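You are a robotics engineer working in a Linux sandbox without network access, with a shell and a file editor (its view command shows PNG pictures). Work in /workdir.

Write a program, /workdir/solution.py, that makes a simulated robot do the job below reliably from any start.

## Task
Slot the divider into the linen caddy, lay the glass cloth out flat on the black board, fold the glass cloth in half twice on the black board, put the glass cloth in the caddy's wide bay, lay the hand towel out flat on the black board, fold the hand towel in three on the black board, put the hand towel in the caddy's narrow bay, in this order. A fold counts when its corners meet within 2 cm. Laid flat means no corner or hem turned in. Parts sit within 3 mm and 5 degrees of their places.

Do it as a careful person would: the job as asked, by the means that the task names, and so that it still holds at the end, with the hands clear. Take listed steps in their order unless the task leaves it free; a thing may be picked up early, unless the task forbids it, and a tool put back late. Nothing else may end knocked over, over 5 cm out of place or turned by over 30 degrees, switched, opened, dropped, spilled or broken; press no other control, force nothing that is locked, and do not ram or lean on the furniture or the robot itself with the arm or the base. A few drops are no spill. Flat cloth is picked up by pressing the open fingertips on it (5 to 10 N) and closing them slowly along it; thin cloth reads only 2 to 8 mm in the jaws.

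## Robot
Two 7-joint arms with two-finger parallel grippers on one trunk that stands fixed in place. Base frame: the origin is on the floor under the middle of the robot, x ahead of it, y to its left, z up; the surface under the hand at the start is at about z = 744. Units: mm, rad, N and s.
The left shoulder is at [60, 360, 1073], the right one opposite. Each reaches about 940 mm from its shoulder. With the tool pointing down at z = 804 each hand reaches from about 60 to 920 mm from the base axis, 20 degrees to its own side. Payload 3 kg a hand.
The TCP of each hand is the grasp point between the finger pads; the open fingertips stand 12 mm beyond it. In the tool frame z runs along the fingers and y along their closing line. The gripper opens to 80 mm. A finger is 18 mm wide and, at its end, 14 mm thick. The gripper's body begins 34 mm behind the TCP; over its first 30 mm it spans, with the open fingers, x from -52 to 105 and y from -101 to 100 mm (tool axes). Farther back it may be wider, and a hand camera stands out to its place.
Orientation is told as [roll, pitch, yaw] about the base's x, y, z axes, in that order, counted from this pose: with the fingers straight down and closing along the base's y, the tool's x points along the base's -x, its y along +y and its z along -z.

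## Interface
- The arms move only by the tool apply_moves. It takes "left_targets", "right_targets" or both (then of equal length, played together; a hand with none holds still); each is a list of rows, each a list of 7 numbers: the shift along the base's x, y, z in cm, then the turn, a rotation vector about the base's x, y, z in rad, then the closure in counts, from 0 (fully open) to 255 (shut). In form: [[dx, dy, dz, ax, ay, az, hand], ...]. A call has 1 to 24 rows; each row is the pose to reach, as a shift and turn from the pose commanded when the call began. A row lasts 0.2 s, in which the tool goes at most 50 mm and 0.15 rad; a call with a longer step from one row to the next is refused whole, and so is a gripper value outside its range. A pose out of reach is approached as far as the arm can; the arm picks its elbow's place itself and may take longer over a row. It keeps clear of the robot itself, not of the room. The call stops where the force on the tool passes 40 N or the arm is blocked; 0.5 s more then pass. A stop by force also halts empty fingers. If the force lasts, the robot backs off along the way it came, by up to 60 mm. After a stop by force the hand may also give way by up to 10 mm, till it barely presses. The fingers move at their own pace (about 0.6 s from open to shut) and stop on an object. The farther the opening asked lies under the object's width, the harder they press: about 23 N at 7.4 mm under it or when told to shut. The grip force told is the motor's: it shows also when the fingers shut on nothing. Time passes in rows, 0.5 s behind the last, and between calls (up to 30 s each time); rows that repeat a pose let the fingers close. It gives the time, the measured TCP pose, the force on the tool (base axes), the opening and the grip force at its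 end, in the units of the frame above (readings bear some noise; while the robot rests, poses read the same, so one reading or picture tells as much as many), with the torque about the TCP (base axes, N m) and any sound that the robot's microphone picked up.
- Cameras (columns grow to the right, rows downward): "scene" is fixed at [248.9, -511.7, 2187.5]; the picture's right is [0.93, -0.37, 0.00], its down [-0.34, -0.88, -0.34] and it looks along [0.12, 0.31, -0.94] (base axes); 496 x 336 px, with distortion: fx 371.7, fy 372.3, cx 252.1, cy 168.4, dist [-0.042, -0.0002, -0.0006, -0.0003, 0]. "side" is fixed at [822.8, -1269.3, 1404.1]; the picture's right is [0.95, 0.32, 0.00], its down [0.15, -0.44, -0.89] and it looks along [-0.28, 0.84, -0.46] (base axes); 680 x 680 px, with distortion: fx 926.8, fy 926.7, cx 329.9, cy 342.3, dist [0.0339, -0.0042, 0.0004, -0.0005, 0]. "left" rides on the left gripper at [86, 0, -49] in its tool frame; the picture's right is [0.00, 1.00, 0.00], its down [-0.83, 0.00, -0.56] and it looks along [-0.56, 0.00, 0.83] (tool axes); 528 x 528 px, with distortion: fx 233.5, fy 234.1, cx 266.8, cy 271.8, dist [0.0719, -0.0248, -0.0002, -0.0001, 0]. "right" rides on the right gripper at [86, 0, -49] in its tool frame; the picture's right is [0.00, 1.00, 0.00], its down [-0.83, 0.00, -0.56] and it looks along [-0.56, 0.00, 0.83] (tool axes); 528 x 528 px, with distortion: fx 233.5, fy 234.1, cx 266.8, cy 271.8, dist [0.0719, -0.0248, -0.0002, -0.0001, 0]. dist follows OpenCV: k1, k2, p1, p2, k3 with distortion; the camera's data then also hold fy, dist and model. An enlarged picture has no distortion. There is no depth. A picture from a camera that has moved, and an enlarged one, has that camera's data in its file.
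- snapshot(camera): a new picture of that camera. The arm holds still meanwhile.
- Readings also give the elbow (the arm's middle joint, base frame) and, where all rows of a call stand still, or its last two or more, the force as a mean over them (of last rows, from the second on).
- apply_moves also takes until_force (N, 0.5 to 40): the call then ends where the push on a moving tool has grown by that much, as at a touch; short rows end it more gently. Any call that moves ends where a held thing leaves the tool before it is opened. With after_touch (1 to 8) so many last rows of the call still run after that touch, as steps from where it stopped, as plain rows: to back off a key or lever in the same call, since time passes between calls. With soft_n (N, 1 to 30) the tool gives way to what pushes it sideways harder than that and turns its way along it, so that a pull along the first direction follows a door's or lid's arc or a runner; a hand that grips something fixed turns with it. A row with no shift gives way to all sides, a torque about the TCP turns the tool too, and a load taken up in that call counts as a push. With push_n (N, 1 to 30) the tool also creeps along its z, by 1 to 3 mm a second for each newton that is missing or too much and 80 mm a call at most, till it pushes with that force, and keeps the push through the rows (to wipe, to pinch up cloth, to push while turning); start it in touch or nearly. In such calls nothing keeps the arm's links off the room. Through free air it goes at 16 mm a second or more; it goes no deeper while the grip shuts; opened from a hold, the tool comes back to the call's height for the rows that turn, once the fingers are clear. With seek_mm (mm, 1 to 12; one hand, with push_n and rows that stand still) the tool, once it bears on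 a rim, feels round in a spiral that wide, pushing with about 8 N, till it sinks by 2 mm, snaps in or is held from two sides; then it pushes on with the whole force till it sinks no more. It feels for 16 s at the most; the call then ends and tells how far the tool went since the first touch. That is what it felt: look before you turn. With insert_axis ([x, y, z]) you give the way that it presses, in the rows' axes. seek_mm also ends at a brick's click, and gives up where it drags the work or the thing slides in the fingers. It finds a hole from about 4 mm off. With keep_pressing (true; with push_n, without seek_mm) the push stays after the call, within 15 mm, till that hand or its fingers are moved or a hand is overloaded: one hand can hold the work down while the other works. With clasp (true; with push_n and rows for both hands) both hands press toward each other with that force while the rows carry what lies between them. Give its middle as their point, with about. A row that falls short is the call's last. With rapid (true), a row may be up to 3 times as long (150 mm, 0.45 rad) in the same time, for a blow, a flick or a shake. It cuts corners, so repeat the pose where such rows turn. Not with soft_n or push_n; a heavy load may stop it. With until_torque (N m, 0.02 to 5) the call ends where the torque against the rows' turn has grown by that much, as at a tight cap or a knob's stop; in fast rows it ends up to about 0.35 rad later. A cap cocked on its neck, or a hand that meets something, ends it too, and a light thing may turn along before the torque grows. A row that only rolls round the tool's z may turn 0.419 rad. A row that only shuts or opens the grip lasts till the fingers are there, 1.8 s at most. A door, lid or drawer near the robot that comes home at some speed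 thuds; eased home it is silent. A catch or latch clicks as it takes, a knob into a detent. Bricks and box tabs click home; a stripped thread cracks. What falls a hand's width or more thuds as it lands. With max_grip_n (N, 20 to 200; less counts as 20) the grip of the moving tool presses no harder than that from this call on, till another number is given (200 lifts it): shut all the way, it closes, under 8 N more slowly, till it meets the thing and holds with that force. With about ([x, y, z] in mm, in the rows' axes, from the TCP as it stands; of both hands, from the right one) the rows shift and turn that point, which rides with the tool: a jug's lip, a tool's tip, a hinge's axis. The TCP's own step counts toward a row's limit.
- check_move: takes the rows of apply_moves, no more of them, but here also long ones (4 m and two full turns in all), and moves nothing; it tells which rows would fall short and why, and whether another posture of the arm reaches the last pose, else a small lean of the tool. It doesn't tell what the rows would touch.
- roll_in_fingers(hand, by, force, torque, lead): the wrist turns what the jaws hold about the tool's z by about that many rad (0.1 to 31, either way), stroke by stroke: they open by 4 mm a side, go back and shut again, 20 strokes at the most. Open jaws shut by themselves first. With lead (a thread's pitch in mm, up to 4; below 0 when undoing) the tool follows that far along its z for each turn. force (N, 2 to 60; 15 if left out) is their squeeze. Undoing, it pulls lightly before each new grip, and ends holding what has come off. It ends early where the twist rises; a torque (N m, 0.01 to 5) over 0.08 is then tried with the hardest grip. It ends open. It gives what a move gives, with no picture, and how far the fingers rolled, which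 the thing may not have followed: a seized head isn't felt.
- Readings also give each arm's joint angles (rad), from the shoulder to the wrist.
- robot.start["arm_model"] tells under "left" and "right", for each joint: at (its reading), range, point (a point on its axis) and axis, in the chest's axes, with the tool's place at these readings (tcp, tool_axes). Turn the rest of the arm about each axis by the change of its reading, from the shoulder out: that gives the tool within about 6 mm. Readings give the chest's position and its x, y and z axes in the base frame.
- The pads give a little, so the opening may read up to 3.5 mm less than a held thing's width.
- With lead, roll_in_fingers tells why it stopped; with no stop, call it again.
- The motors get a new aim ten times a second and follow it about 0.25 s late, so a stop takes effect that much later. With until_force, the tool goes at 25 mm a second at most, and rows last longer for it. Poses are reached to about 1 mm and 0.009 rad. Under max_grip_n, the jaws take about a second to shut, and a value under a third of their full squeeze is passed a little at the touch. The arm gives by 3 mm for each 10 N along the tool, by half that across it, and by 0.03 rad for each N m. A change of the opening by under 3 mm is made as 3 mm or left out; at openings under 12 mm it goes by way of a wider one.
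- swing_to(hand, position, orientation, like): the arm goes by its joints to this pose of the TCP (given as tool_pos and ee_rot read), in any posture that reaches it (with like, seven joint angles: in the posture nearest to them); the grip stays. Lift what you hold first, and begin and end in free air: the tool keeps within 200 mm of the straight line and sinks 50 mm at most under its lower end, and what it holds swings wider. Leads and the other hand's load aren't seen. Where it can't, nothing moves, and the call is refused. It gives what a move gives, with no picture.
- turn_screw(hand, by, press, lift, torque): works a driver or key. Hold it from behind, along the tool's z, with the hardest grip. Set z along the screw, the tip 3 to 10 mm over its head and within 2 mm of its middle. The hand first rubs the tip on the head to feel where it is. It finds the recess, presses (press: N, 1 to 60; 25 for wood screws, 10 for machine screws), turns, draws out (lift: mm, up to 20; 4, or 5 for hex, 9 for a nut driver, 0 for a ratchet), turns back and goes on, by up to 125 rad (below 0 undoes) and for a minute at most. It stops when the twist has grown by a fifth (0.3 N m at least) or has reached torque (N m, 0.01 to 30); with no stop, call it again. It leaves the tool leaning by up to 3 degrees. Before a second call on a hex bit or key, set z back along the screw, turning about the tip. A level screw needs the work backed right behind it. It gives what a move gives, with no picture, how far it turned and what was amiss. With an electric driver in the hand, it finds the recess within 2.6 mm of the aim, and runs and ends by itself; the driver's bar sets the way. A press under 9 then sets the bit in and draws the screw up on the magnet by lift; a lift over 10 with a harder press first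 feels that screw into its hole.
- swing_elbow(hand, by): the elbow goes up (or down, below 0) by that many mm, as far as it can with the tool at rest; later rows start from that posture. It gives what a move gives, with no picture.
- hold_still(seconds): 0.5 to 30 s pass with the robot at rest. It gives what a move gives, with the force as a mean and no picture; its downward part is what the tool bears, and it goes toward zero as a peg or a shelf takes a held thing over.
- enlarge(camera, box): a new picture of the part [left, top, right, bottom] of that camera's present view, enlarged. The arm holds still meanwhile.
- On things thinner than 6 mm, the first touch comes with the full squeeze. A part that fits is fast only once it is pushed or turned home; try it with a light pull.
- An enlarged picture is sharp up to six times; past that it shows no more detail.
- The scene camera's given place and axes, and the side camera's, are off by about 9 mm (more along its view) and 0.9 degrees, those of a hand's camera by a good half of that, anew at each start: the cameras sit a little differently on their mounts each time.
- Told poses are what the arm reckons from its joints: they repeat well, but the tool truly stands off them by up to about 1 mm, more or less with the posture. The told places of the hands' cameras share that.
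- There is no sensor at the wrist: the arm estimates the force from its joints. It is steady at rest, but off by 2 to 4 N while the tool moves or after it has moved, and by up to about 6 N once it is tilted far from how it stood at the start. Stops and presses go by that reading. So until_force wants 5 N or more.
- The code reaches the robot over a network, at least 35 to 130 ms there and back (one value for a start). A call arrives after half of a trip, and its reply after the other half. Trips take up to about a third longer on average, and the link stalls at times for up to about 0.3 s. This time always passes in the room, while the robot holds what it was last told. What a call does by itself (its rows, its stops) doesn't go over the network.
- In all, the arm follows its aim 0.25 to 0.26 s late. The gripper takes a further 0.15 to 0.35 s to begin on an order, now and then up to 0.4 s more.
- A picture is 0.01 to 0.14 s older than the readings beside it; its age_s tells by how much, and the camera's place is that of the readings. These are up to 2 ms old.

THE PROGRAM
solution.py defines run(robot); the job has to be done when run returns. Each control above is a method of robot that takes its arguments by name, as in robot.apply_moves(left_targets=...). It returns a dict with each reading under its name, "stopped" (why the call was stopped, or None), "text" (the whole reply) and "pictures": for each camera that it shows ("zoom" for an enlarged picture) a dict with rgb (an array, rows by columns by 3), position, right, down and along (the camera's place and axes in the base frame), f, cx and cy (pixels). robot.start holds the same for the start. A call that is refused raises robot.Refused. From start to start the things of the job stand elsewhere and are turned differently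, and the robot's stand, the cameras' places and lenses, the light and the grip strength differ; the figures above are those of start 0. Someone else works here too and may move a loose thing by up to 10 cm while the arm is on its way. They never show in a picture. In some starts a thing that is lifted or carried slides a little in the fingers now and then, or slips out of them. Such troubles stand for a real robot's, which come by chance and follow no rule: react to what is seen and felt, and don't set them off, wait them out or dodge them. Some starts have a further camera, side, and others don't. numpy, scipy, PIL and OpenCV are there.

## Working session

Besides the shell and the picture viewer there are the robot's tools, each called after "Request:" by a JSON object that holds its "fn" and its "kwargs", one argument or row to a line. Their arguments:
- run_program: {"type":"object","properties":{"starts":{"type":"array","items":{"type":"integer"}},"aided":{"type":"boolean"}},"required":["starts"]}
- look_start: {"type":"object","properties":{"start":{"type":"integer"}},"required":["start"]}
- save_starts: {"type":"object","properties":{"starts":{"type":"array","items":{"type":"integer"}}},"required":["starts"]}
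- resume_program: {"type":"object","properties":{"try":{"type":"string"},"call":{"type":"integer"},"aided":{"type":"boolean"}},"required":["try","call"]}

Start 0 reads:
time_s: 0.0
left_tool_pos: [565.0, 371.0, 1060.6]
left_ee_rot: [0.0, 0.002, 0.0]
left_force: [0.0, 0.0, 0.0]
left_ft_torque: [0.0, 0.0, 0.0]
left_width: 80.0
left_finger_force: 0.2
left_joint angles: [-0.03, -0.113, 0.007, 2.229, 0.002, 1.028, -0.023]
left_elbow: [105.9, 361.0, 1395.8]
right_tool_pos: [580.6, -167.2, 1088.8]
right_ee_rot: [0.0, 0.002, 0.0]
right_force: [0.0, 0.0, 0.0]
right_ft_torque: [0.0, 0.0, 0.0]
right_width: 80.0
right_finger_force: 0.1
right_joint angles: [0.284, 0.01, 0.07, 2.009, 0.0, 1.124, 0.354]
right_elbow: [141.0, -330.0, 1387.8]
chest position: [-0.0, -0.1, 1073.1]
chest axes: [[1.0, 0.0004, 0.0], [-0.0004, 1.0, 0.0], [0.0, 0.0, 1.0]]
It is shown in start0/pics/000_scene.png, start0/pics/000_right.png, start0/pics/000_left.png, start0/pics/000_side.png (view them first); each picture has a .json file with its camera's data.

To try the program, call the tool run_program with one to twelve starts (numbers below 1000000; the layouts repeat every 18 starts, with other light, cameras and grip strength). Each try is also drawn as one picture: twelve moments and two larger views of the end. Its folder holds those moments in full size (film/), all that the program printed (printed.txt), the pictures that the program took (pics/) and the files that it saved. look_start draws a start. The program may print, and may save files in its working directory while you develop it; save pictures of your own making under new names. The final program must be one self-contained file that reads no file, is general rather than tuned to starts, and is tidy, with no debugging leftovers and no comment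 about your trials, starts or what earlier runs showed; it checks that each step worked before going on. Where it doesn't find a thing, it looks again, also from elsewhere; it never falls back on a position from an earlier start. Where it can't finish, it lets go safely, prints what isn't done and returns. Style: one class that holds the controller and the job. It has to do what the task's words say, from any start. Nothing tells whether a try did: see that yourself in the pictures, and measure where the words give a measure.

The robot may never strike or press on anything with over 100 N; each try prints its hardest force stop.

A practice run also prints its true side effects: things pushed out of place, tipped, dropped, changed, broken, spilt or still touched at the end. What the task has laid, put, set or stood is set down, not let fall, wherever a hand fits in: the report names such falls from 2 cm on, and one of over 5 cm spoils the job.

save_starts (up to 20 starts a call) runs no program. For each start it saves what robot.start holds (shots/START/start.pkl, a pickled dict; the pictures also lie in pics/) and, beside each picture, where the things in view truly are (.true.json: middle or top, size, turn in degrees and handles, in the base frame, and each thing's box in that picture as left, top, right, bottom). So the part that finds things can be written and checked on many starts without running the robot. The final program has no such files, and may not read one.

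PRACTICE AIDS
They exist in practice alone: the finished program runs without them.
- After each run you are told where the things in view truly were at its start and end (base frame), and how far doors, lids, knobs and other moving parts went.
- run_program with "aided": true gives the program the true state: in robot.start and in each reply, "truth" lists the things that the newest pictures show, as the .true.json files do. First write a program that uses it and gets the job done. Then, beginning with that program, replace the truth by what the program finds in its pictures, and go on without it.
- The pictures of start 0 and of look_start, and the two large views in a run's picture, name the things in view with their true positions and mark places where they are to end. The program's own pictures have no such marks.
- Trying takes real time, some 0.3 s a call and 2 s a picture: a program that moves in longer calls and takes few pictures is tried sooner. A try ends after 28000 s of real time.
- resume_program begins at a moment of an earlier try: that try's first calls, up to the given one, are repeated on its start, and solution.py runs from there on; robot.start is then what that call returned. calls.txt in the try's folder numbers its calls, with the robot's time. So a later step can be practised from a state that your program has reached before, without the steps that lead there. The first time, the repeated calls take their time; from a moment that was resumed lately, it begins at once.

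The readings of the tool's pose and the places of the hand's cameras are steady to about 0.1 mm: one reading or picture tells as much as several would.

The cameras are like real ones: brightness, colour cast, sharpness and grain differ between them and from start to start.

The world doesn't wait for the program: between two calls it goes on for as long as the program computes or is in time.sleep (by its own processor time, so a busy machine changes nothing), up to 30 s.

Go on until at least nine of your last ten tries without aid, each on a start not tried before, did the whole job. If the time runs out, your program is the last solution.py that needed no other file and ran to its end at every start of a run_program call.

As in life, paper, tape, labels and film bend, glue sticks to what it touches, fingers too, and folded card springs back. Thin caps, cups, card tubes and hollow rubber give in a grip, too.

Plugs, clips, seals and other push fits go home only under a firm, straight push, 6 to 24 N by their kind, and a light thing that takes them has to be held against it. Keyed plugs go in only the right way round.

```bash
cd /workdir; ls -laR . | head -50; cat start0/pics/*.json; nproc; free -g; python3 -V
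```

```text
.:
total 16
drwxr-xr-x  4 agent agent 4096 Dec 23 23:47 .
drwxr-xr-x 22 root  root  4096 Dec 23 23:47 ..
drwxr-xr-x  2 agent agent 4096 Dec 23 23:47 pics
drwxr-xr-x  3 agent agent 4096 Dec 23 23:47 start0

./pics:
total 8
drwxr-xr-x 2 agent agent 4096 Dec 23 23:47 .
drwxr-xr-x 4 agent agent 4096 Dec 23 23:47 ..

./start0:
total 12
drwxr-xr-x 3 agent agent 4096 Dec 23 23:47 .
drwxr-xr-x 4 agent agent 4096 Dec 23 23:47 ..
drwxr-xr-x 2 agent agent 4096 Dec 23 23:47 pics

./start0/pics:
total 1512
drwxr-xr-x 2 agent agent   4096 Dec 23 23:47 .
drwxr-xr-x 3 agent agent   4096 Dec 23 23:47 ..
-rw-r--r-- 1 agent agent    272 Jan  1  1970 000_left.json
-rw-r--r-- 1 agent agent 292616 Jan  1  1970 000_left.png
-rw-r--r-- 1 agent agent    274 Jan  1  1970 000_right.json
-rw-r--r-- 1 agent agent 328801 Jan  1  1970 000_right.png
-rw-r--r-- 1 agent agent    277 Jan  1  1970 000_scene.json
-rw-r--r-- 1 agent agent 273493 Jan  1  1970 000_scene.png
-rw-r--r-- 1 agent agent    274 Jan  1  1970 000_side.json
-rw-r--r-- 1 agent agent 619163 Jan  1  1970 000_side.png
{"position": [478.9, 370.7, 1109.0], "right": [0.001, 1.0, 0.0008], "down": [0.8275, -0.0013, 0.5614], "along": [0.5614, 0.0001, -0.8276], "f": 233.5, "cx": 266.8, "cy": 271.8, "fy": 234.1, "dist": [0.0719, -0.0248, -0.0002, -0.0001, 0], "model": "radial", "age_s": 0.021}{"position": [494.3, -167.5, 1138.0], "right": [0.0017, 1.0, 0.0013], "down": [0.8275, -0.0021, 0.5614], "along": [0.5614, 0.0001, -0.8275], "f": 233.5, "cx": 266.8, "cy": 271.8, "fy": 234.1, "dist": [0.0719, -0.0248, -0.0002, -0.0001, 0], "model": "radial", "age_s": 0.029}{"position": [248.9, -511.7, 2187.5], "right": [0.9308, -0.3656, 0.0], "down": [-0.3444, -0.8767, -0.3358], "along": [0.1228, 0.3126, -0.9419], "f": 371.7, "cx": 252.1, "cy": 168.4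, "fy": 372.3, "dist": [-0.042, -0.0002, -0.0006, -0.0003, 0], "model": "radial", "age_s": 0.027}{"position": [822.8, -1269.3, 1404.1], "right": [0.948, 0.3184, 0.0], "down": [0.1462, -0.4351, -0.8884], "along": [-0.2829, 0.8422, -0.459], "f": 926.8, "cx": 329.9, "cy": 342.3, "fy": 926.7, "dist": [0.0339, -0.0042, 0.0004, -0.0005, 0], "model": "radial", "age_s": 0.018}2
               total        used        free      shared  buff/cache   available
Mem:               3           0           3           0           0           3
Swap:              0           0           0
Python 3.13.15
```

View /workdir/start0/pics/000_scene.png

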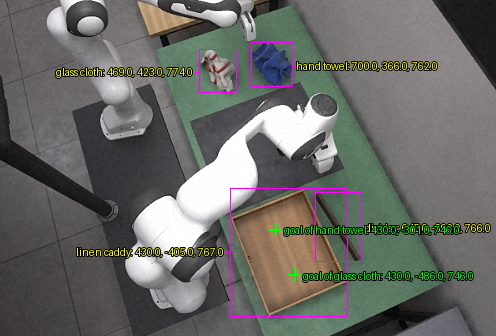

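View /workdir/start0/pics/000_side.png

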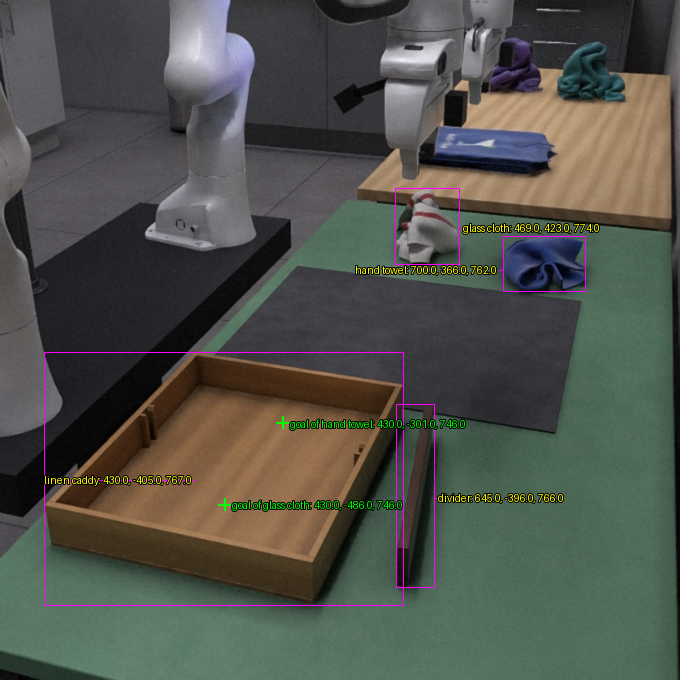

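View /workdir/start0/pics/000_left.png

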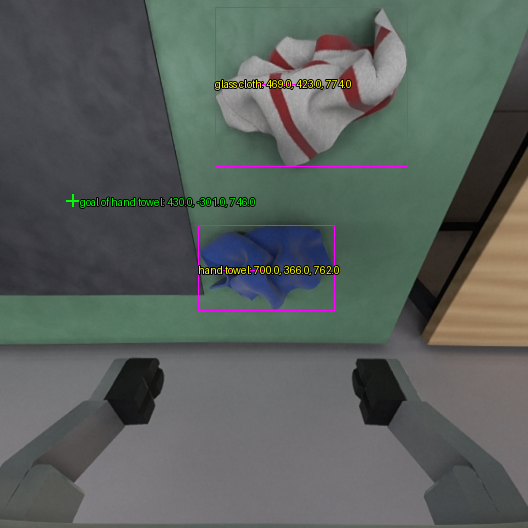

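View /workdir/start0/pics/000_right.png

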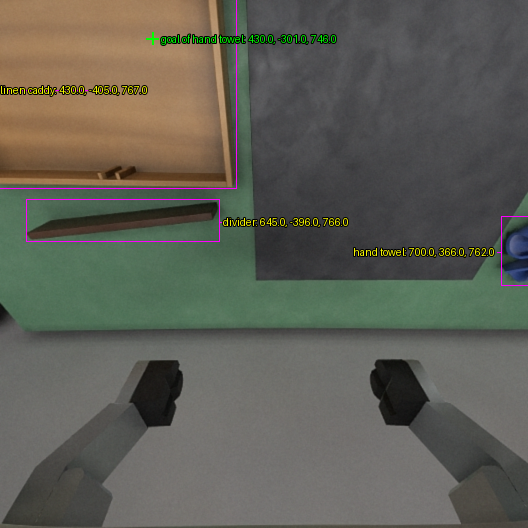

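Request:
{"fn": "save_starts", "kwargs": {
  "starts": [0,1,2,3,4,5,6,7,8,9,10,11,12,13,14,15,16,17]
}}

```text
shots/0: start.pkl, pics/000_scene.true.json, pics/000_right.true.json, pics/000_left.true.json, pics/000_side.true.json
shots/1: start.pkl, pics/000_scene.true.json, pics/000_right.true.json, pics/000_left.true.json, pics/000_side.true.json
shots/2: start.pkl, pics/000_scene.true.json, pics/000_right.true.json, pics/000_left.true.json, pics/000_side.true.json
shots/3: start.pkl, pics/000_scene.true.json, pics/000_right.true.json, pics/000_left.true.json, pics/000_side.true.json
shots/4: start.pkl, pics/000_scene.true.json, pics/000_right.true.json, pics/000_left.true.json, pics/000_side.true.json
shots/5: start.pkl, pics/000_scene.true.json, pics/000_right.true.json, pics/000_left.true.json, pics/000_side.true.json
shots/6: start.pkl, pics/000_scene.true.json, pics/000_right.true.json, pics/000_left.true.json, pics/000_side.true.json
shots/7: start.pkl, pics/000_scene.true.json, pics/000_right.true.json, pics/000_left.true.json, pics/000_side.true.json
shots/8: start.pkl, pics/000_scene.true.json, pics/000_right.true.json, pics/000_left.true.json, pics/000_side.true.json
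shots/9: start.pkl, pics/000_scene.true.json, pics/000_right.true.json, pics/000_left.true.json, pics/000_side.true.json
shots/10: start.pkl, pics/000_scene.true.json, pics/000_right.true.json, pics/000_left.true.json, pics/000_side.true.json
shots/11: start.pkl, pics/000_scene.true.json, pics/000_right.true.json, pics/000_left.true.json, pics/000_side.true.json
shots/12: start.pkl, pics/000_scene.true.json, pics/000_right.true.json, pics/000_left.true.json, pics/000_side.true.json
shots/13: start.pkl, pics/000_scene.true.json, pics/000_right.true.json, pics/000_left.true.json, pics/000_side.true.json
shots/14: start.pkl, pics/000_scene.true.json, pics/000_right.true.json, pics/000_left.true.json, pics/000_side.true.json
shots/15: start.pkl, pics/000_scene.true.json, pics/000_right.true.json, pics/000_left.true.json, pics/000_side.true.json
shots/16: start.pkl, pics/000_scene.true.json, pics/000_right.true.json, pics/000_left.true.json, pics/000_side.true.json
shots/17: start.pkl, pics/000_scene.true.json, pics/000_right.true.json, pics/000_left.true.json, pics/000_side.true.json
```

```bash
cd /workdir; ls -R shots/0; cat shots/0/pics/000_scene.true.json; echo; cat shots/0/pics/000_right.true.json; echo; python3 -c "
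import pickle,numpy as np
d=pickle.load(open('shots/0/start.pkl','rb'))
for k,v in d.items():
    if k=='pictures':
        for c,p in v.items(): print(c,{a:(b.shape if hasattr(b,'shape') else b) for a,b in p.items()})
    else: print(k,v)
"; pip list 2>/dev/null
```

```text
shots/0:
pics
start.pkl

shots/0/pics:
000_left.json
000_left.png
000_left.true.json
000_right.json
000_right.png
000_right.true.json
000_scene.json
000_scene.png
000_scene.true.json
000_side.json
000_side.png
000_side.true.json
{"time_s": 0.0, "things": [{"name": "divider", "centre": [645.0, -396.0, 766.0], "size": [12.0, 288.0, 52.0], "yaw": 7.0, "tilt": 0, "foot_top_z": [740.0, 792.0], "box": [315, 192, 361, 261]}, {"name": "glass cloth", "centre": [469.0, 423.0, 774.0], "corners": [[394.0, 489.0, 741.0], [467.0, 313.0, 750.0], [541.0, 404.0, 762.0], [476.0, 505.0, 793.0]], "top_z": 847.0, "own_corners": [[475.0, 414.0, 741.0], [467.0, 313.0, 750.0], [530.0, 410.0, 741.0], [394.0, 489.0, 741.0]], "lies_open": 0.13, "box": [199, 49, 236, 92]}, {"name": "black board", "top": [525.0, 28.0, 744.0], "size": [436.0, 516.0], "yaw": -90.0}, {"name": "caddy's wide bay", "top": [430.0, -486.0, 746.0], "size": [196.0, 290.0], "yaw": -90.0}, {"name": "hand towel", "centre": [700.0, 366.0, 762.0], "corners": [[640.0, 462.0, 756.0], [676.0, 259.0, 756.0], [784.0, 334.0, 750.0], [716.0, 499.0, 747.0]], "top_z": 807.0, "own_corners": [[729.0, 361.0, 743.0], [747.0, 269.0, 770.0], [781.0, 346.0, 762.0], [716.0, 499.0, 747.0]], "lies_open": 0.31, "box": [251, 42, 292, 86]}, {"name": "caddy's narrow bay", "top": [430.0, -301.0, 746.0], "size": [150.0, 290.0], "yaw": -90.0}, {"name": "linen caddy", "centre": [430.0, -405.0, 767.0], "size": [374.0, 306.0, 55.0], "yaw": -90.0, "tilt": 0, "foot_top_z": [740.0, 795.0],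 "box": [230, 188, 347, 316]}]}
{"time_s": 0.0, "things": [{"name": "divider", "centre": [645.0, -396.0, 766.0], "size": [12.0, 288.0, 52.0], "yaw": 7.0, "tilt": 0, "foot_top_z": [740.0, 792.0], "box": [26, 199, 219, 241]}, {"name": "glass cloth", "centre": [469.0, 423.0, 774.0], "corners": [[394.0, 489.0, 741.0], [467.0, 313.0, 750.0], [541.0, 404.0, 762.0], [476.0, 505.0, 793.0]], "top_z": 847.0, "own_corners": [[475.0, 414.0, 741.0], [467.0, 313.0, 750.0], [530.0, 410.0, 741.0], [394.0, 489.0, 741.0]], "lies_open": 0.13}, {"name": "black board", "top": [525.0, 28.0, 744.0], "size": [436.0, 516.0], "yaw": -90.0}, {"name": "caddy's wide bay", "top": [430.0, -486.0, 746.0], "size": [196.0, 290.0], "yaw": -90.0}, {"name": "hand towel", "centre": [700.0, 366.0, 762.0], "corners": [[640.0, 462.0, 756.0], [676.0, 259.0, 756.0], [784.0, 334.0, 750.0], [716.0, 499.0, 747.0]], "top_z": 807.0, "own_corners": [[729.0, 361.0, 743.0], [747.0, 269.0, 770.0], [781.0, 346.0, 762.0], [716.0, 499.0, 747.0]], "lies_open": 0.31, "box": [501, 216, 548, 285]}, {"name": "caddy's narrow bay", "top": [430.0, -301.0, 746.0], "size": [150.0, 290.0], "yaw": -90.0}, {"name": "linen caddy", "centre": [430.0, -405.0, 767.0], "size": [374.0, 306.0, 55.0], "yaw": -90.0, "tilt": 0, "foot_top_z": [740.0, 795.0], "box": [-14, -10, 236, 188]}]}
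stopped None
text time_s: 0.0
left_tool_pos: [565.0, 371.0, 1060.6]
left_ee_rot: [0.0, 0.002, 0.0]
left_force: [0.0, 0.0, 0.0]
left_ft_torque: [0.0, 0.0, 0.0]
left_width: 80.0
left_finger_force: 0.2
left_joint angles: [-0.03, -0.113, 0.007, 2.229, 0.002, 1.028, -0.023]
left_elbow: [105.9, 361.0, 1395.8]
right_tool_pos: [580.6, -167.2, 1088.8]
right_ee_rot: [0.0, 0.002, 0.0]
right_force: [0.0, 0.0, 0.0]
right_ft_torque: [0.0, 0.0, 0.0]
right_width: 80.0
right_finger_force: 0.1
right_joint angles: [0.284, 0.01, 0.07, 2.009, 0.0, 1.124, 0.354]
right_elbow: [141.0, -330.0, 1387.8]
chest position: [-0.0, -0.1, 1073.1]
chest axes: [[1.0, 0.0004, 0.0], [-0.0004, 1.0, 0.0], [0.0, 0.0, 1.0]]
time_s 0.0
left_tool_pos [565.0, 371.0, 1060.6]
left_ee_rot [0.0, 0.002, 0.0]
left_force [0.0, 0.0, 0.0]
left_ft_torque [0.0, 0.0, 0.0]
left_width 80.0
left_finger_force 0.2
left_joint angles [-0.03, -0.113, 0.007, 2.229, 0.002, 1.028, -0.023]
left_elbow [105.9, 361.0, 1395.8]
right_tool_pos [580.6, -167.2, 1088.8]
right_ee_rot [0.0, 0.002, 0.0]
right_force [0.0, 0.0, 0.0]
right_ft_torque [0.0, 0.0, 0.0]
right_width 80.0
right_finger_force 0.1
right_joint angles [0.284, 0.01, 0.07, 2.009, 0.0, 1.124, 0.354]
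right_elbow [141.0, -330.0, 1387.8]
chest position [-0.0, -0.1, 1073.1]
chest axes [[1.0, 0.0004, 0.0], [-0.0004, 1.0, 0.0], [0.0, 0.0, 1.0]]
scene {'position': (3,), 'right': (3,), 'down': (3,), 'along': (3,), 'f': 371.7, 'cx': 252.1, 'cy': 168.4, 'fy': 372.3, 'dist': (5,), 'model': 'radial', 'age_s': 0.027, 'rgb': (336, 496, 3)}
right {'position': (3,), 'right': (3,), 'down': (3,), 'along': (3,), 'f': 233.5, 'cx': 266.8, 'cy': 271.8, 'fy': 234.1, 'dist': (5,), 'model': 'radial', 'age_s': 0.029, 'rgb': (528, 528, 3)}
left {'position': (3,), 'right': (3,), 'down': (3,), 'along': (3,), 'f': 233.5, 'cx': 266.8, 'cy': 271.8, 'fy': 234.1, 'dist': (5,), 'model': 'radial', 'age_s': 0.021, 'rgb': (528, 528, 3)}
side {'position': (3,), 'right': (3,), 'down': (3,), 'along': (3,), 'f': 926.8, 'cx': 329.9, 'cy': 342.3, 'fy': 926.7, 'dist': (5,), 'model': 'radial', 'age_s': 0.018, 'rgb': (680, 680, 3)}
arm_model {'left': {'at': [-0.02915, -0.11345, 0.0075, 2.22896, 0.00122, 1.02765, -0.02286], 'range': [[-2.86234, 2.86234], [-1.72788, 1.72788], [-2.86234, 2.86234], [0.10472, 3.03687], [-2.86234, 2.86234], [-0.57596, 3.12414], [-3.64774, 2.07694]], 'point': [[60.0, 360.0, 0.0], [60.0, 360.0, 0.0], [24.2, 359.0, 314.0], [106.2, 360.7, 323.3], [477.3, 368.9, 194.9], [477.3, 368.9, 194.9], [565.1, 370.9, 87.7]], 'axis': [[0.0, 0.0, -1.0], [-0.0291, 0.9996, 0.0], [0.1132, 0.0033, -0.9936], [-0.0217, 0.9998, 0.0008], [-0.8551, -0.019, 0.5182], [-0.0224, 0.9998, -0.0002], [0.0016, 0.0002, 1.0]], 'slides': [False, False, False, False, False, False, False], 'tcp': [564.9, 370.8, -12.3], 'tool_axes': [[-1.0, 0.0005, 0.0016], [0.0005, 1.0, -0.0002], [-0.0016, -0.0002, -1.0]]}, 'right': {'at': [0.28484, 0.00995, 0.06929, 2.00957, 0.0, 1.12312, 0.35483], 'range': [[-2.86234, 2.86234], [-1.72788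, 1.72788], [-2.86234, 2.86234], [0.10472, 3.03687], [-2.86234, 2.86234], [-0.57596, 3.12414], [-3.64774, 2.07694]], 'point': [[60.0, -360.0, 0.0], [60.0, -360.0, 0.0], [63.0, -359.1, 316.0], [140.4, -330.5, 315.2], [498.5, -198.1, 222.9], [498.5, -198.1, 222.9], [580.9, -167.5, 115.8]], 'axis': [[0.0, 0.0, 1.0], [-0.281, 0.9597, 0.0], [0.0096, 0.0028, 1.0], [-0.3467, 0.938, 0.0007], [0.845, 0.3127, -0.4339], [-0.3467, 0.938, 0.0008], [-0.0013, 0.0003, -1.0]], 'slides': [False, False, False, False, False, False, False], 'tcp': [580.7, -167.5, 15.8], 'tool_axes': [[-1.0, 0.0008, 0.0013], [0.0008, 1.0, 0.0003], [-0.0013, 0.0003, -1.0]]}}
```

```bash
cd /workdir; mkdir -p view; cat > mont.py <<'E'
import cv2,numpy as np
def montage(ims,cols,scale=1.0,labels=None):
    h=max(i.shape[0] for i in ims);w=max(i.shape[1] for i in ims)
    rows=(len(ims)+cols-1)//cols
    M=np.zeros((rows*h,cols*w,3),np.uint8)
    for k,i in enumerate(ims):
        if i.ndim==2:i=np.dstack([i]*3)
        i=np.ascontiguousarray(i).copy()
        if labels is not None: cv2.putText(i,str(labels[k]),(5,22),0,0.7,(255,255,0),2)
        M[k//cols*h:k//cols*h+i.shape[0],k%cols*w:k%cols*w+i.shape[1]]=i
    if scale!=1:M=cv2.resize(M,None,fx=scale,fy=scale,interpolation=cv2.INTER_AREA if scale<1 else cv2.INTER_CUBIC)
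    return M
def save(n,M): cv2.imwrite(n,M[:,:,::-1] if M.ndim==3 else M)
E
python3 -c "
import pickle
from mont import *
D=[pickle.load(open(f'shots/{s}/start.pkl','rb')) for s in range(18)]
save('view/scene.png',montage([d['pictures']['scene']['rgb'] for d in D],4,1,range(18)))
save('view/left.png',montage([d['pictures']['left']['rgb'] for d in D],6,.6,range(18)))
save('view/right.png',montage([d['pictures']['right']['rgb'] for d in D],6,.6,range(18)))
"
```

```text
(no output)
```

View /workdir/view/scene.png

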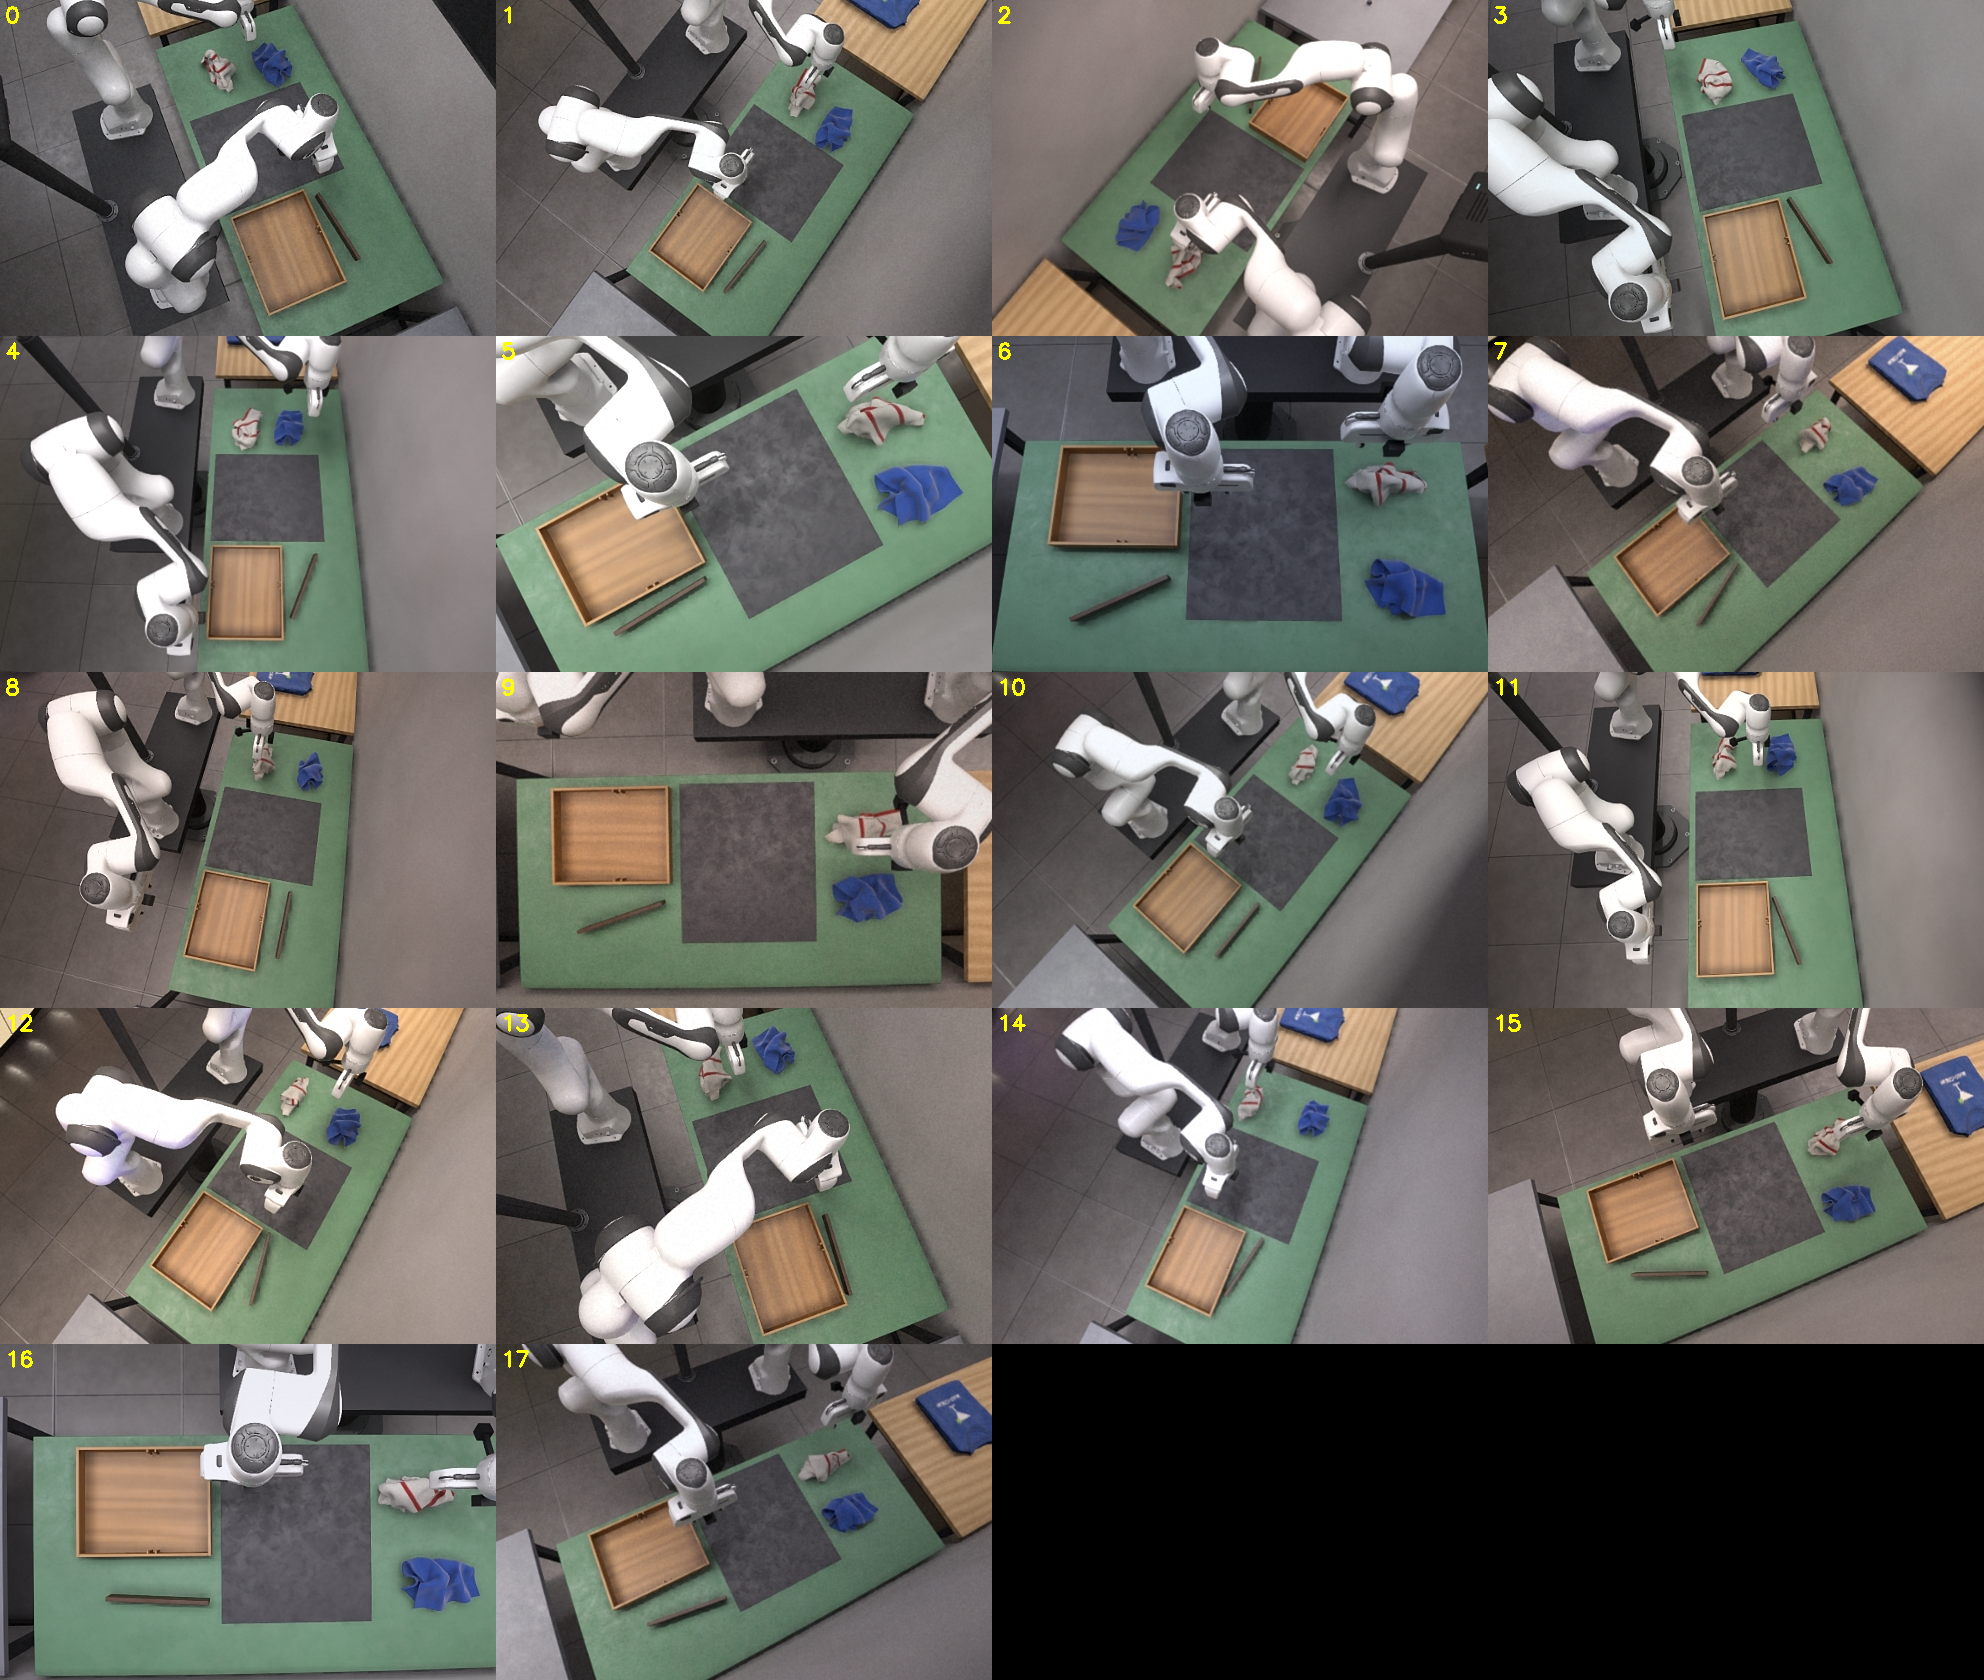

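View /workdir/view/left.png

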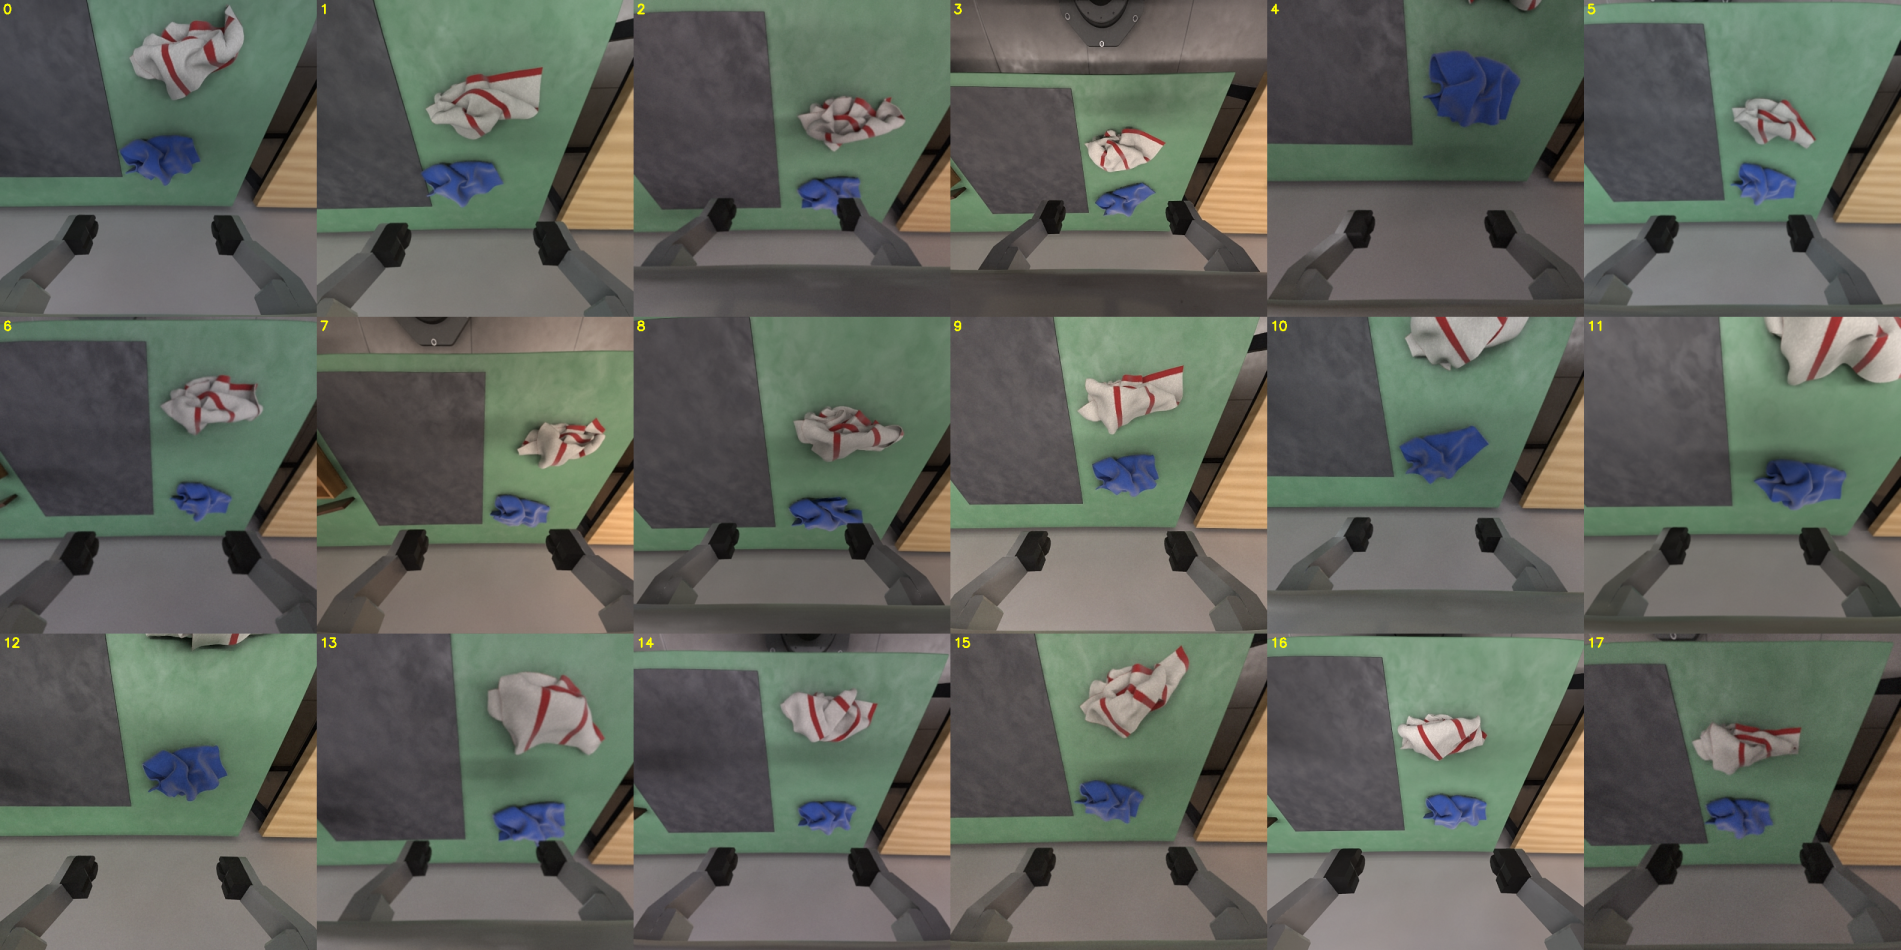

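```bash
cd /workdir; cat > lib.py <<'E'
import numpy as np, cv2, time, pickle, os
from scipy.spatial.transform import Rotation as Rot
R0=np.diag([-1.,1,-1])
def rz(a): return Rot.from_rotvec([0,0,a]).as_matrix()
def rv(v): return Rot.from_rotvec(v).as_matrix()
def down(yaw=0.): return rz(yaw)@R0
class B:
    def __init__(s,robot):
        s.r=robot; s.o=robot.start; s.g={h:(0 if robot.start[h+'_width']>70 else 255) for h in('left','right')}
        s.truth={}; s.note(robot.start); s.t0=time.time(); s.n=0
    def note(s,o):
        if 'left_tool_pos' in o: s.o=o
        t=o.get('truth')
        if t:
            if isinstance(t,dict): t=t.get('things',[])
            for x in t: s.truth[x['name']]=x
        return o
    def pos(s,h): return np.array(s.o[h+'_tool_pos'],float)
    def rot(s,h): return Rot.from_euler('xyz',s.o[h+'_ee_rot']).as_matrix()@R0
    def log(s,*a): print('[%.1f|%.0f]'%(s.o['time_s'],time.time()-s.t0),*a,flush=True)
    def path(s,ways,step=45.,turn=.14,**kw):
        # ways: {hand:[(pos,R,grip),...]} equal length
        rows={h:[] for h in ways}; cur={h:(s.pos(h),s.rot(h)) for h in ways}
        for k in range(len(next(iter(ways.values())))):
            n=1;seg={}
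            for h in ways:
                p,R,g=ways[h][k]; p0,Ra=cur[h]
                p=p0 if p is None else np.array(p,float); R=Ra if R is None else R
                if g is not None: s.g[h]=g
                w=Rot.from_matrix(R@Ra.T).as_rotvec()
                n=max(n,int(np.ceil(np.linalg.norm(p-p0)/step)),int(np.ceil(np.linalg.norm(w)/turn)))
                seg[h]=(p0,Ra,p,w);cur[h]=(p,R)
            for h in ways:
                p0,Ra,p,w=seg[h]
                for i in range(1,n+1): rows[h].append((p0+(p-p0)*i/n,rv(w*i/n)@Ra,s.g[h]))
        N=len(next(iter(rows.values())))
        base={h:(s.pos(h),s.rot(h)) for h in ways}
        for a in range(0,N,24):
            arg={}
            for h in ways:
                p0,Ra=base[h]
                arg[h+'_targets']=[[*map(float,(p-p0)/10),*map(float,Rot.from_matrix(R@Ra.T).as_rotvec()),int(g)] for p,R,g in rows[h][a:a+24]]
                base[h]=rows[h][a:a+24][-1][:2]
            o=s.note(s.r.apply_moves(**arg,**kw))
            if o['stopped']:
                s.log('stopped',o['stopped']);break
        return o
    def go(s,h,p=None,R=None,g=None,**kw): return s.path({h:[(p,R,g)]},**kw)
    def rows(s,h,rows,**kw):
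        s.g[h]=rows[-1][6]
        return s.note(s.r.apply_moves(**{h+'_targets':rows},**kw))
    def snap(s,c): 
        o=s.note(s.r.snapshot(camera=c)); return o['pictures'][c]
    def zoom(s,c,box):
        o=s.note(s.r.enlarge(camera=c,box=[int(x) for x in box])); return o['pictures']['zoom']
    def st(s,h): return dict(p=s.o[h+'_tool_pos'],f=s.o[h+'_force'],w=s.o[h+'_width'],ff=s.o[h+'_finger_force'])
def proj(pic,P):
    P=np.asarray(P,float);d=P-pic['position'];z=d@pic['along'];x=d@pic['right']/z;y=d@pic['down']/z
    D=pic.get('dist')
    if D is not None:
        k1,k2,p1,p2,k3=D;r2=x*x+y*y;k=1+r2*(k1+r2*(k2+r2*k3))
        x,y=x*k+2*p1*x*y+p2*(r2+2*x*x),y*k+p1*(r2+2*y*y)+2*p2*x*y
    return np.stack([pic['f']*x+pic['cx'],pic.get('fy',pic['f'])*y+pic['cy']],-1)
E
cat > solution.py <<'E'
from lib import *
def run(robot):
    b=B(robot)
    print(os.getcwd(),os.listdir('.'),[a for a in dir(robot) if a[0]!='_'])
    print(robot.start.get('truth'))
    g=b.truth['glass cloth'];c=np.array(g['centre'])
    bd=np.array(b.truth['black board']['top'])
    p=robot.start['pictures']['scene'];u=proj(p,c)
    o=robot.enlarge(camera='scene',box=[int(u[0]-40),int(u[1]-40),int(u[0]+40),int(u[1]+40)])
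    print({k:v for k,v in o.items() if k not in('pictures','truth')},{k:{a:(v.shape if a=='rgb' else v) for a,v in q.items()} for k,q in o['pictures'].items()})
    b.log('zoomed')
    p=robot.start['pictures']['left'];u=proj(p,c)
    z=b.zoom('left',[u[0]-110,0,u[0]+110,220]);print(z['rgb'].shape,z['f'])
    u=proj(p,b.truth['hand towel']['centre'])
    z=b.zoom('left',[u[0]-80,u[1]-50,u[0]+80,u[1]+50]);print(z['rgb'].shape,z['f'])
    b.log('zoomed')
    o=b.path({'left':[([c[0],c[1],900],down(0),0)],'right':[([450,-450,1100],down(0),0)]})
    print(o['text'],list(o['pictures']));b.log('moved')
    o=b.go('left',[c[0],c[1],775],step=20);b.log(b.st('left'))
    o=b.go('left',g=255);b.log(b.st('left'),o['text'])
    o=b.go('left',[c[0],c[1],1150]);b.log(b.st('left'),b.truth['glass cloth'])
    o=b.go('left',[bd[0],bd[1],1150]);b.log(b.st('left'),b.truth['glass cloth'])
    b.snap('side');b.log(b.truth['glass cloth'])
    b.snap('left');b.log()
    b.note(robot.hold_still(seconds=3));b.log(b.st('left'))
    b.snap('side');b.log(b.truth['glass cloth'])
    o=b.go('left',[bd[0],bd[1],820]);b.log(b.st('left'),b.truth['glass cloth'])
    o=b.go('left',g=0)
    o=b.go('left',[bd[0],bd[1],1100],rv([0,.6,0])@down(0));b.log(b.st('left'),b.truth['glass cloth'])
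    b.snap('left');b.log(b.truth['glass cloth'])
    b.snap('side')
E
```

```text
(no output)
```

Request:
{"fn": "run_program", "kwargs": {
  "starts": [0],
  "aided": true
}}

```text
start 0: the program crashed; ended at 0 s after 0 calls; force stops 0; side effects: none; picture: runs/002_start0/film.png
truly, at the start (base frame, mm): divider middle [645.0, -396.0, 766.0], turned 7.0 degrees; glass cloth middle [469.0, 423.0, 774.0], its own corners [[475.0, 414.0, 741.0], [467.0, 313.0, 750.0], [530.0, 410.0, 741.0], [394.0, 489.0, 741.0]], 13% lying open; black board top [525.0, 28.0, 744.0], turned -90.0 degrees; caddy's wide bay top [430.0, -486.0, 746.0], turned -90.0 degrees; hand towel middle [700.0, 366.0, 762.0], its own corners [[729.0, 361.0, 743.0], [747.0, 269.0, 770.0], [781.0, 346.0, 762.0], [716.0, 499.0, 747.0]], 31% lying open; caddy's narrow bay top [430.0, -301.0, 746.0], turned -90.0 degrees; linen caddy middle [430.0, -405.0, 767.0], turned -90.0 degrees
truly, at the end (base frame, mm): divider middle [645.0, -396.0, 766.0], turned 7.0 degrees; glass cloth middle [469.0, 423.0, 774.0], its own corners [[475.0, 414.0, 741.0], [467.0, 313.0, 750.0], [530.0, 410.0, 741.0], [394.0, 489.0, 741.0]], 13% lying open; black board top [525.0, 28.0, 744.0], turned -90.0 degrees; caddy's wide bay top [430.0, -486.0, 746.0], turned -90.0 degrees; hand towel middle [700.0, 366.0, 762.0], its own corners [[729.0, 361.0, 743.0], [747.0, 269.0, 770.0], [781.0, 346.0, 762.0], [716.0, 499.0, 747.0]], 31% lying open; caddy's narrow bay top [430.0, -301.0, 746.0], turned -90.0 degrees; linen caddy middle [430.0, -405.0, 767.0], turned -90.0 degrees
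Traceback (most recent call last):
  File "solution.py", line 1, in <module>
    from lib import *
ModuleNotFoundError: No module named 'lib'
```

```bash
cd /workdir; tail -n +2 solution.py > e1.py; cat lib.py e1.py > solution.py
```

```text
(no output)
```

Request:
{"fn": "run_program", "kwargs": {
  "starts": [0],
  "aided": true
}}

```text
start 0: the program ran to its end; ended at 27 s after 17 calls; force stops 0; side effects: none; picture: runs/003_start0/film.png
truly, at the start (base frame, mm): divider middle [645.0, -396.0, 766.0], turned 7.0 degrees; glass cloth middle [469.0, 423.0, 774.0], its own corners [[475.0, 414.0, 741.0], [467.0, 313.0, 750.0], [530.0, 410.0, 741.0], [394.0, 489.0, 741.0]], 13% lying open; black board top [525.0, 28.0, 744.0], turned -90.0 degrees; caddy's wide bay top [430.0, -486.0, 746.0], turned -90.0 degrees; hand towel middle [700.0, 366.0, 762.0], its own corners [[729.0, 361.0, 743.0], [747.0, 269.0, 770.0], [781.0, 346.0, 762.0], [716.0, 499.0, 747.0]], 31% lying open; caddy's narrow bay top [430.0, -301.0, 746.0], turned -90.0 degrees; linen caddy middle [430.0, -405.0, 767.0], turned -90.0 degrees
truly, at the end (base frame, mm): divider middle [645.0, -396.0, 766.0], turned 7.0 degrees; glass cloth middle [522.0, 26.0, 775.0], its own corners [[483.0, 53.0, 745.0], [582.0, 27.0, 745.0], [575.0, 26.0, 805.0], [436.0, 69.0, 746.0]], 12% lying open; black board top [525.0, 28.0, 744.0], turned -90.0 degrees; caddy's wide bay top [430.0, -486.0, 746.0], turned -90.0 degrees; hand towel middle [700.0, 366.0, 762.0], its own corners [[729.0, 361.0, 743.0], [747.0, 269.0, 770.0], [781.0, 346.0, 762.0], [716.0, 499.0, 747.0]], 31% lying open; caddy's narrow bay top [430.0, -301.0, 746.0], turned -90.0 degrees; linen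 caddy middle [430.0, -405.0, 767.0], turned -90.0 degrees
8.6} {'name': 'glass cloth', 'centre': [477.0, 424.0, 1084.0], 'corners': [[385.0, 467.0, 1052.0], [457.0, 358.0, 1110.0], [553.0, 409.0, 1109.0], [401.0, 480.0, 1075.0]], 'top_z': 1180.0, 'own_corners': [[435.0, 460.0, 945.0], [518.0, 406.0, 913.0], [553.0, 409.0, 1109.0], [385.0, 467.0, 1052.0]], 'lies_open': 0.08}
[16.3|53] {'p': [525.6, 29.7, 1150.8], 'f': [-0.2, 0.6, 0.5], 'w': 8.0, 'ff': 8.7} {'name': 'glass cloth', 'centre': [535.0, 31.0, 1086.0], 'corners': [[445.0, 78.0, 1053.0], [514.0, -35.0, 1111.0], [609.0, 7.0, 1017.0], [531.0, 71.0, 1073.0]], 'top_z': 1182.0, 'own_corners': [[495.0, 70.0, 947.0], [579.0, 15.0, 915.0], [608.0, 16.0, 1110.0], [445.0, 78.0, 1053.0]], 'lies_open': 0.08}
[16.3|57] {'name': 'glass cloth', 'centre': [533.0, 34.0, 1086.0], 'corners': [[443.0, 74.0, 1053.0], [514.0, -35.0, 1111.0], [607.0, 17.0, 1110.0], [563.0, 78.0, 948.0]], 'top_z': 1182.0, 'own_corners': [[486.0, 64.0, 948.0], [569.0, 38.0, 914.0], [607.0, 17.0, 1110.0], [443.0, 74.0, 1053.0]], 'lies_open': 0.09}
[16.3|58]
[20.3|69] {'p': [525.4, 29.6, 1150.7], 'f': [-0.3, 0.7, 0.4], 'w': 8.0, 'ff': 8.3}
[20.3|71] {'name': 'glass cloth', 'centre': [534.0, 31.0, 1086.0], 'corners': [[443.0, 73.0, 1053.0], [514.0, -35.0, 1111.0], [606.0, 8.0, 1015.0], [459.0, 86.0, 1076.0]], 'top_z': 1182.0, 'own_corners': [[491.0, 65.0, 947.0], [575.0, 22.0, 914.0], [607.0, 17.0, 1110.0], [443.0, 73.0, 1053.0]], 'lies_open': 0.08}
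[23.4|84] {'p': [525.8, 26.4, 820.0], 'f': [0.9, 1.2, 1.2], 'w': 8.0, 'ff': 8.3} {'name': 'glass cloth', 'centre': [538.0, 22.0, 784.0], 'corners': [[438.0, 71.0, 746.0], [513.0, -39.0, 782.0], [616.0, 21.0, 766.0], [467.0, 92.0, 766.0]], 'top_z': 851.0, 'own_corners': [[483.0, 53.0, 745.0], [582.0, 27.0, 745.0], [607.0, 9.0, 778.0], [438.0, 71.0, 746.0]], 'lies_open': 0.1}
[27.0|93] {'p': [525.1, 28.6, 1100.6], 'f': [-0.5, -0.6, 1.4], 'w': 80.0, 'ff': 0.0} {'name': 'glass cloth', 'centre': [522.0, 26.0, 775.0], 'corners': [[436.0, 69.0, 746.0], [513.0, -48.0, 762.0], [611.0, 35.0, 769.0], [479.0, 112.0, 754.0]], 'top_z': 841.0, 'own_corners': [[483.0, 53.0, 745.0], [582.0, 27.0, 745.0], [575.0, 26.0, 805.0], [436.0, 69.0, 746.0]], 'lies_open': 0.12}
[27.0|96] {'name': 'glass cloth', 'centre': [522.0, 26.0, 775.0], 'corners': [[436.0, 69.0, 746.0], [513.0, -48.0, 762.0], [611.0, 35.0, 769.0], [479.0, 112.0, 754.0]], 'top_z': 841.0, 'own_corners': [[483.0, 53.0, 745.0], [582.0, 27.0, 745.0], [575.0, 26.0, 805.0], [436.0, 69.0, 746.0]], 'lies_open': 0.12}
```

```bash
cd /workdir; ls -R runs | head -80
```

```text
runs:
002_start0
003_start0

runs/002_start0:
film
film.png
pics
printed.txt
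solution.py

runs/002_start0/film:
00_0s.png
01_0s.png
02_0s.png
03_0s.png
04_0s.png
05_0s.png
06_0s.png
07_0s.png
08_0s.png
09_0s.png
10_0s.png
11_0s.png

runs/002_start0/pics:
000_left.json
000_left.png
000_right.json
000_right.png
000_scene.json
000_scene.png
000_side.json
000_side.png

runs/003_start0:
calls.txt
film
film.png
pics
printed.txt
solution.py

runs/003_start0/film:
00_0s.png
01_0s.png
02_5s.png
03_5s.png
04_11s.png
05_11s.png
06_16s.png
07_16s.png
08_23s.png
09_23s.png
10_27s.png
11_27s.png

runs/003_start0/pics:
000_left.json
000_left.png
000_right.json
000_right.png
000_scene.json
000_scene.png
000_side.json
000_side.png
001_zoom.json
001_zoom.png
002_zoom.json
002_zoom.png
003_zoom.json
003_zoom.png
012_side.json
012_side.png
013_left.json
013_left.png
015_side.json
015_side.png
020_left.json
020_left.png
```

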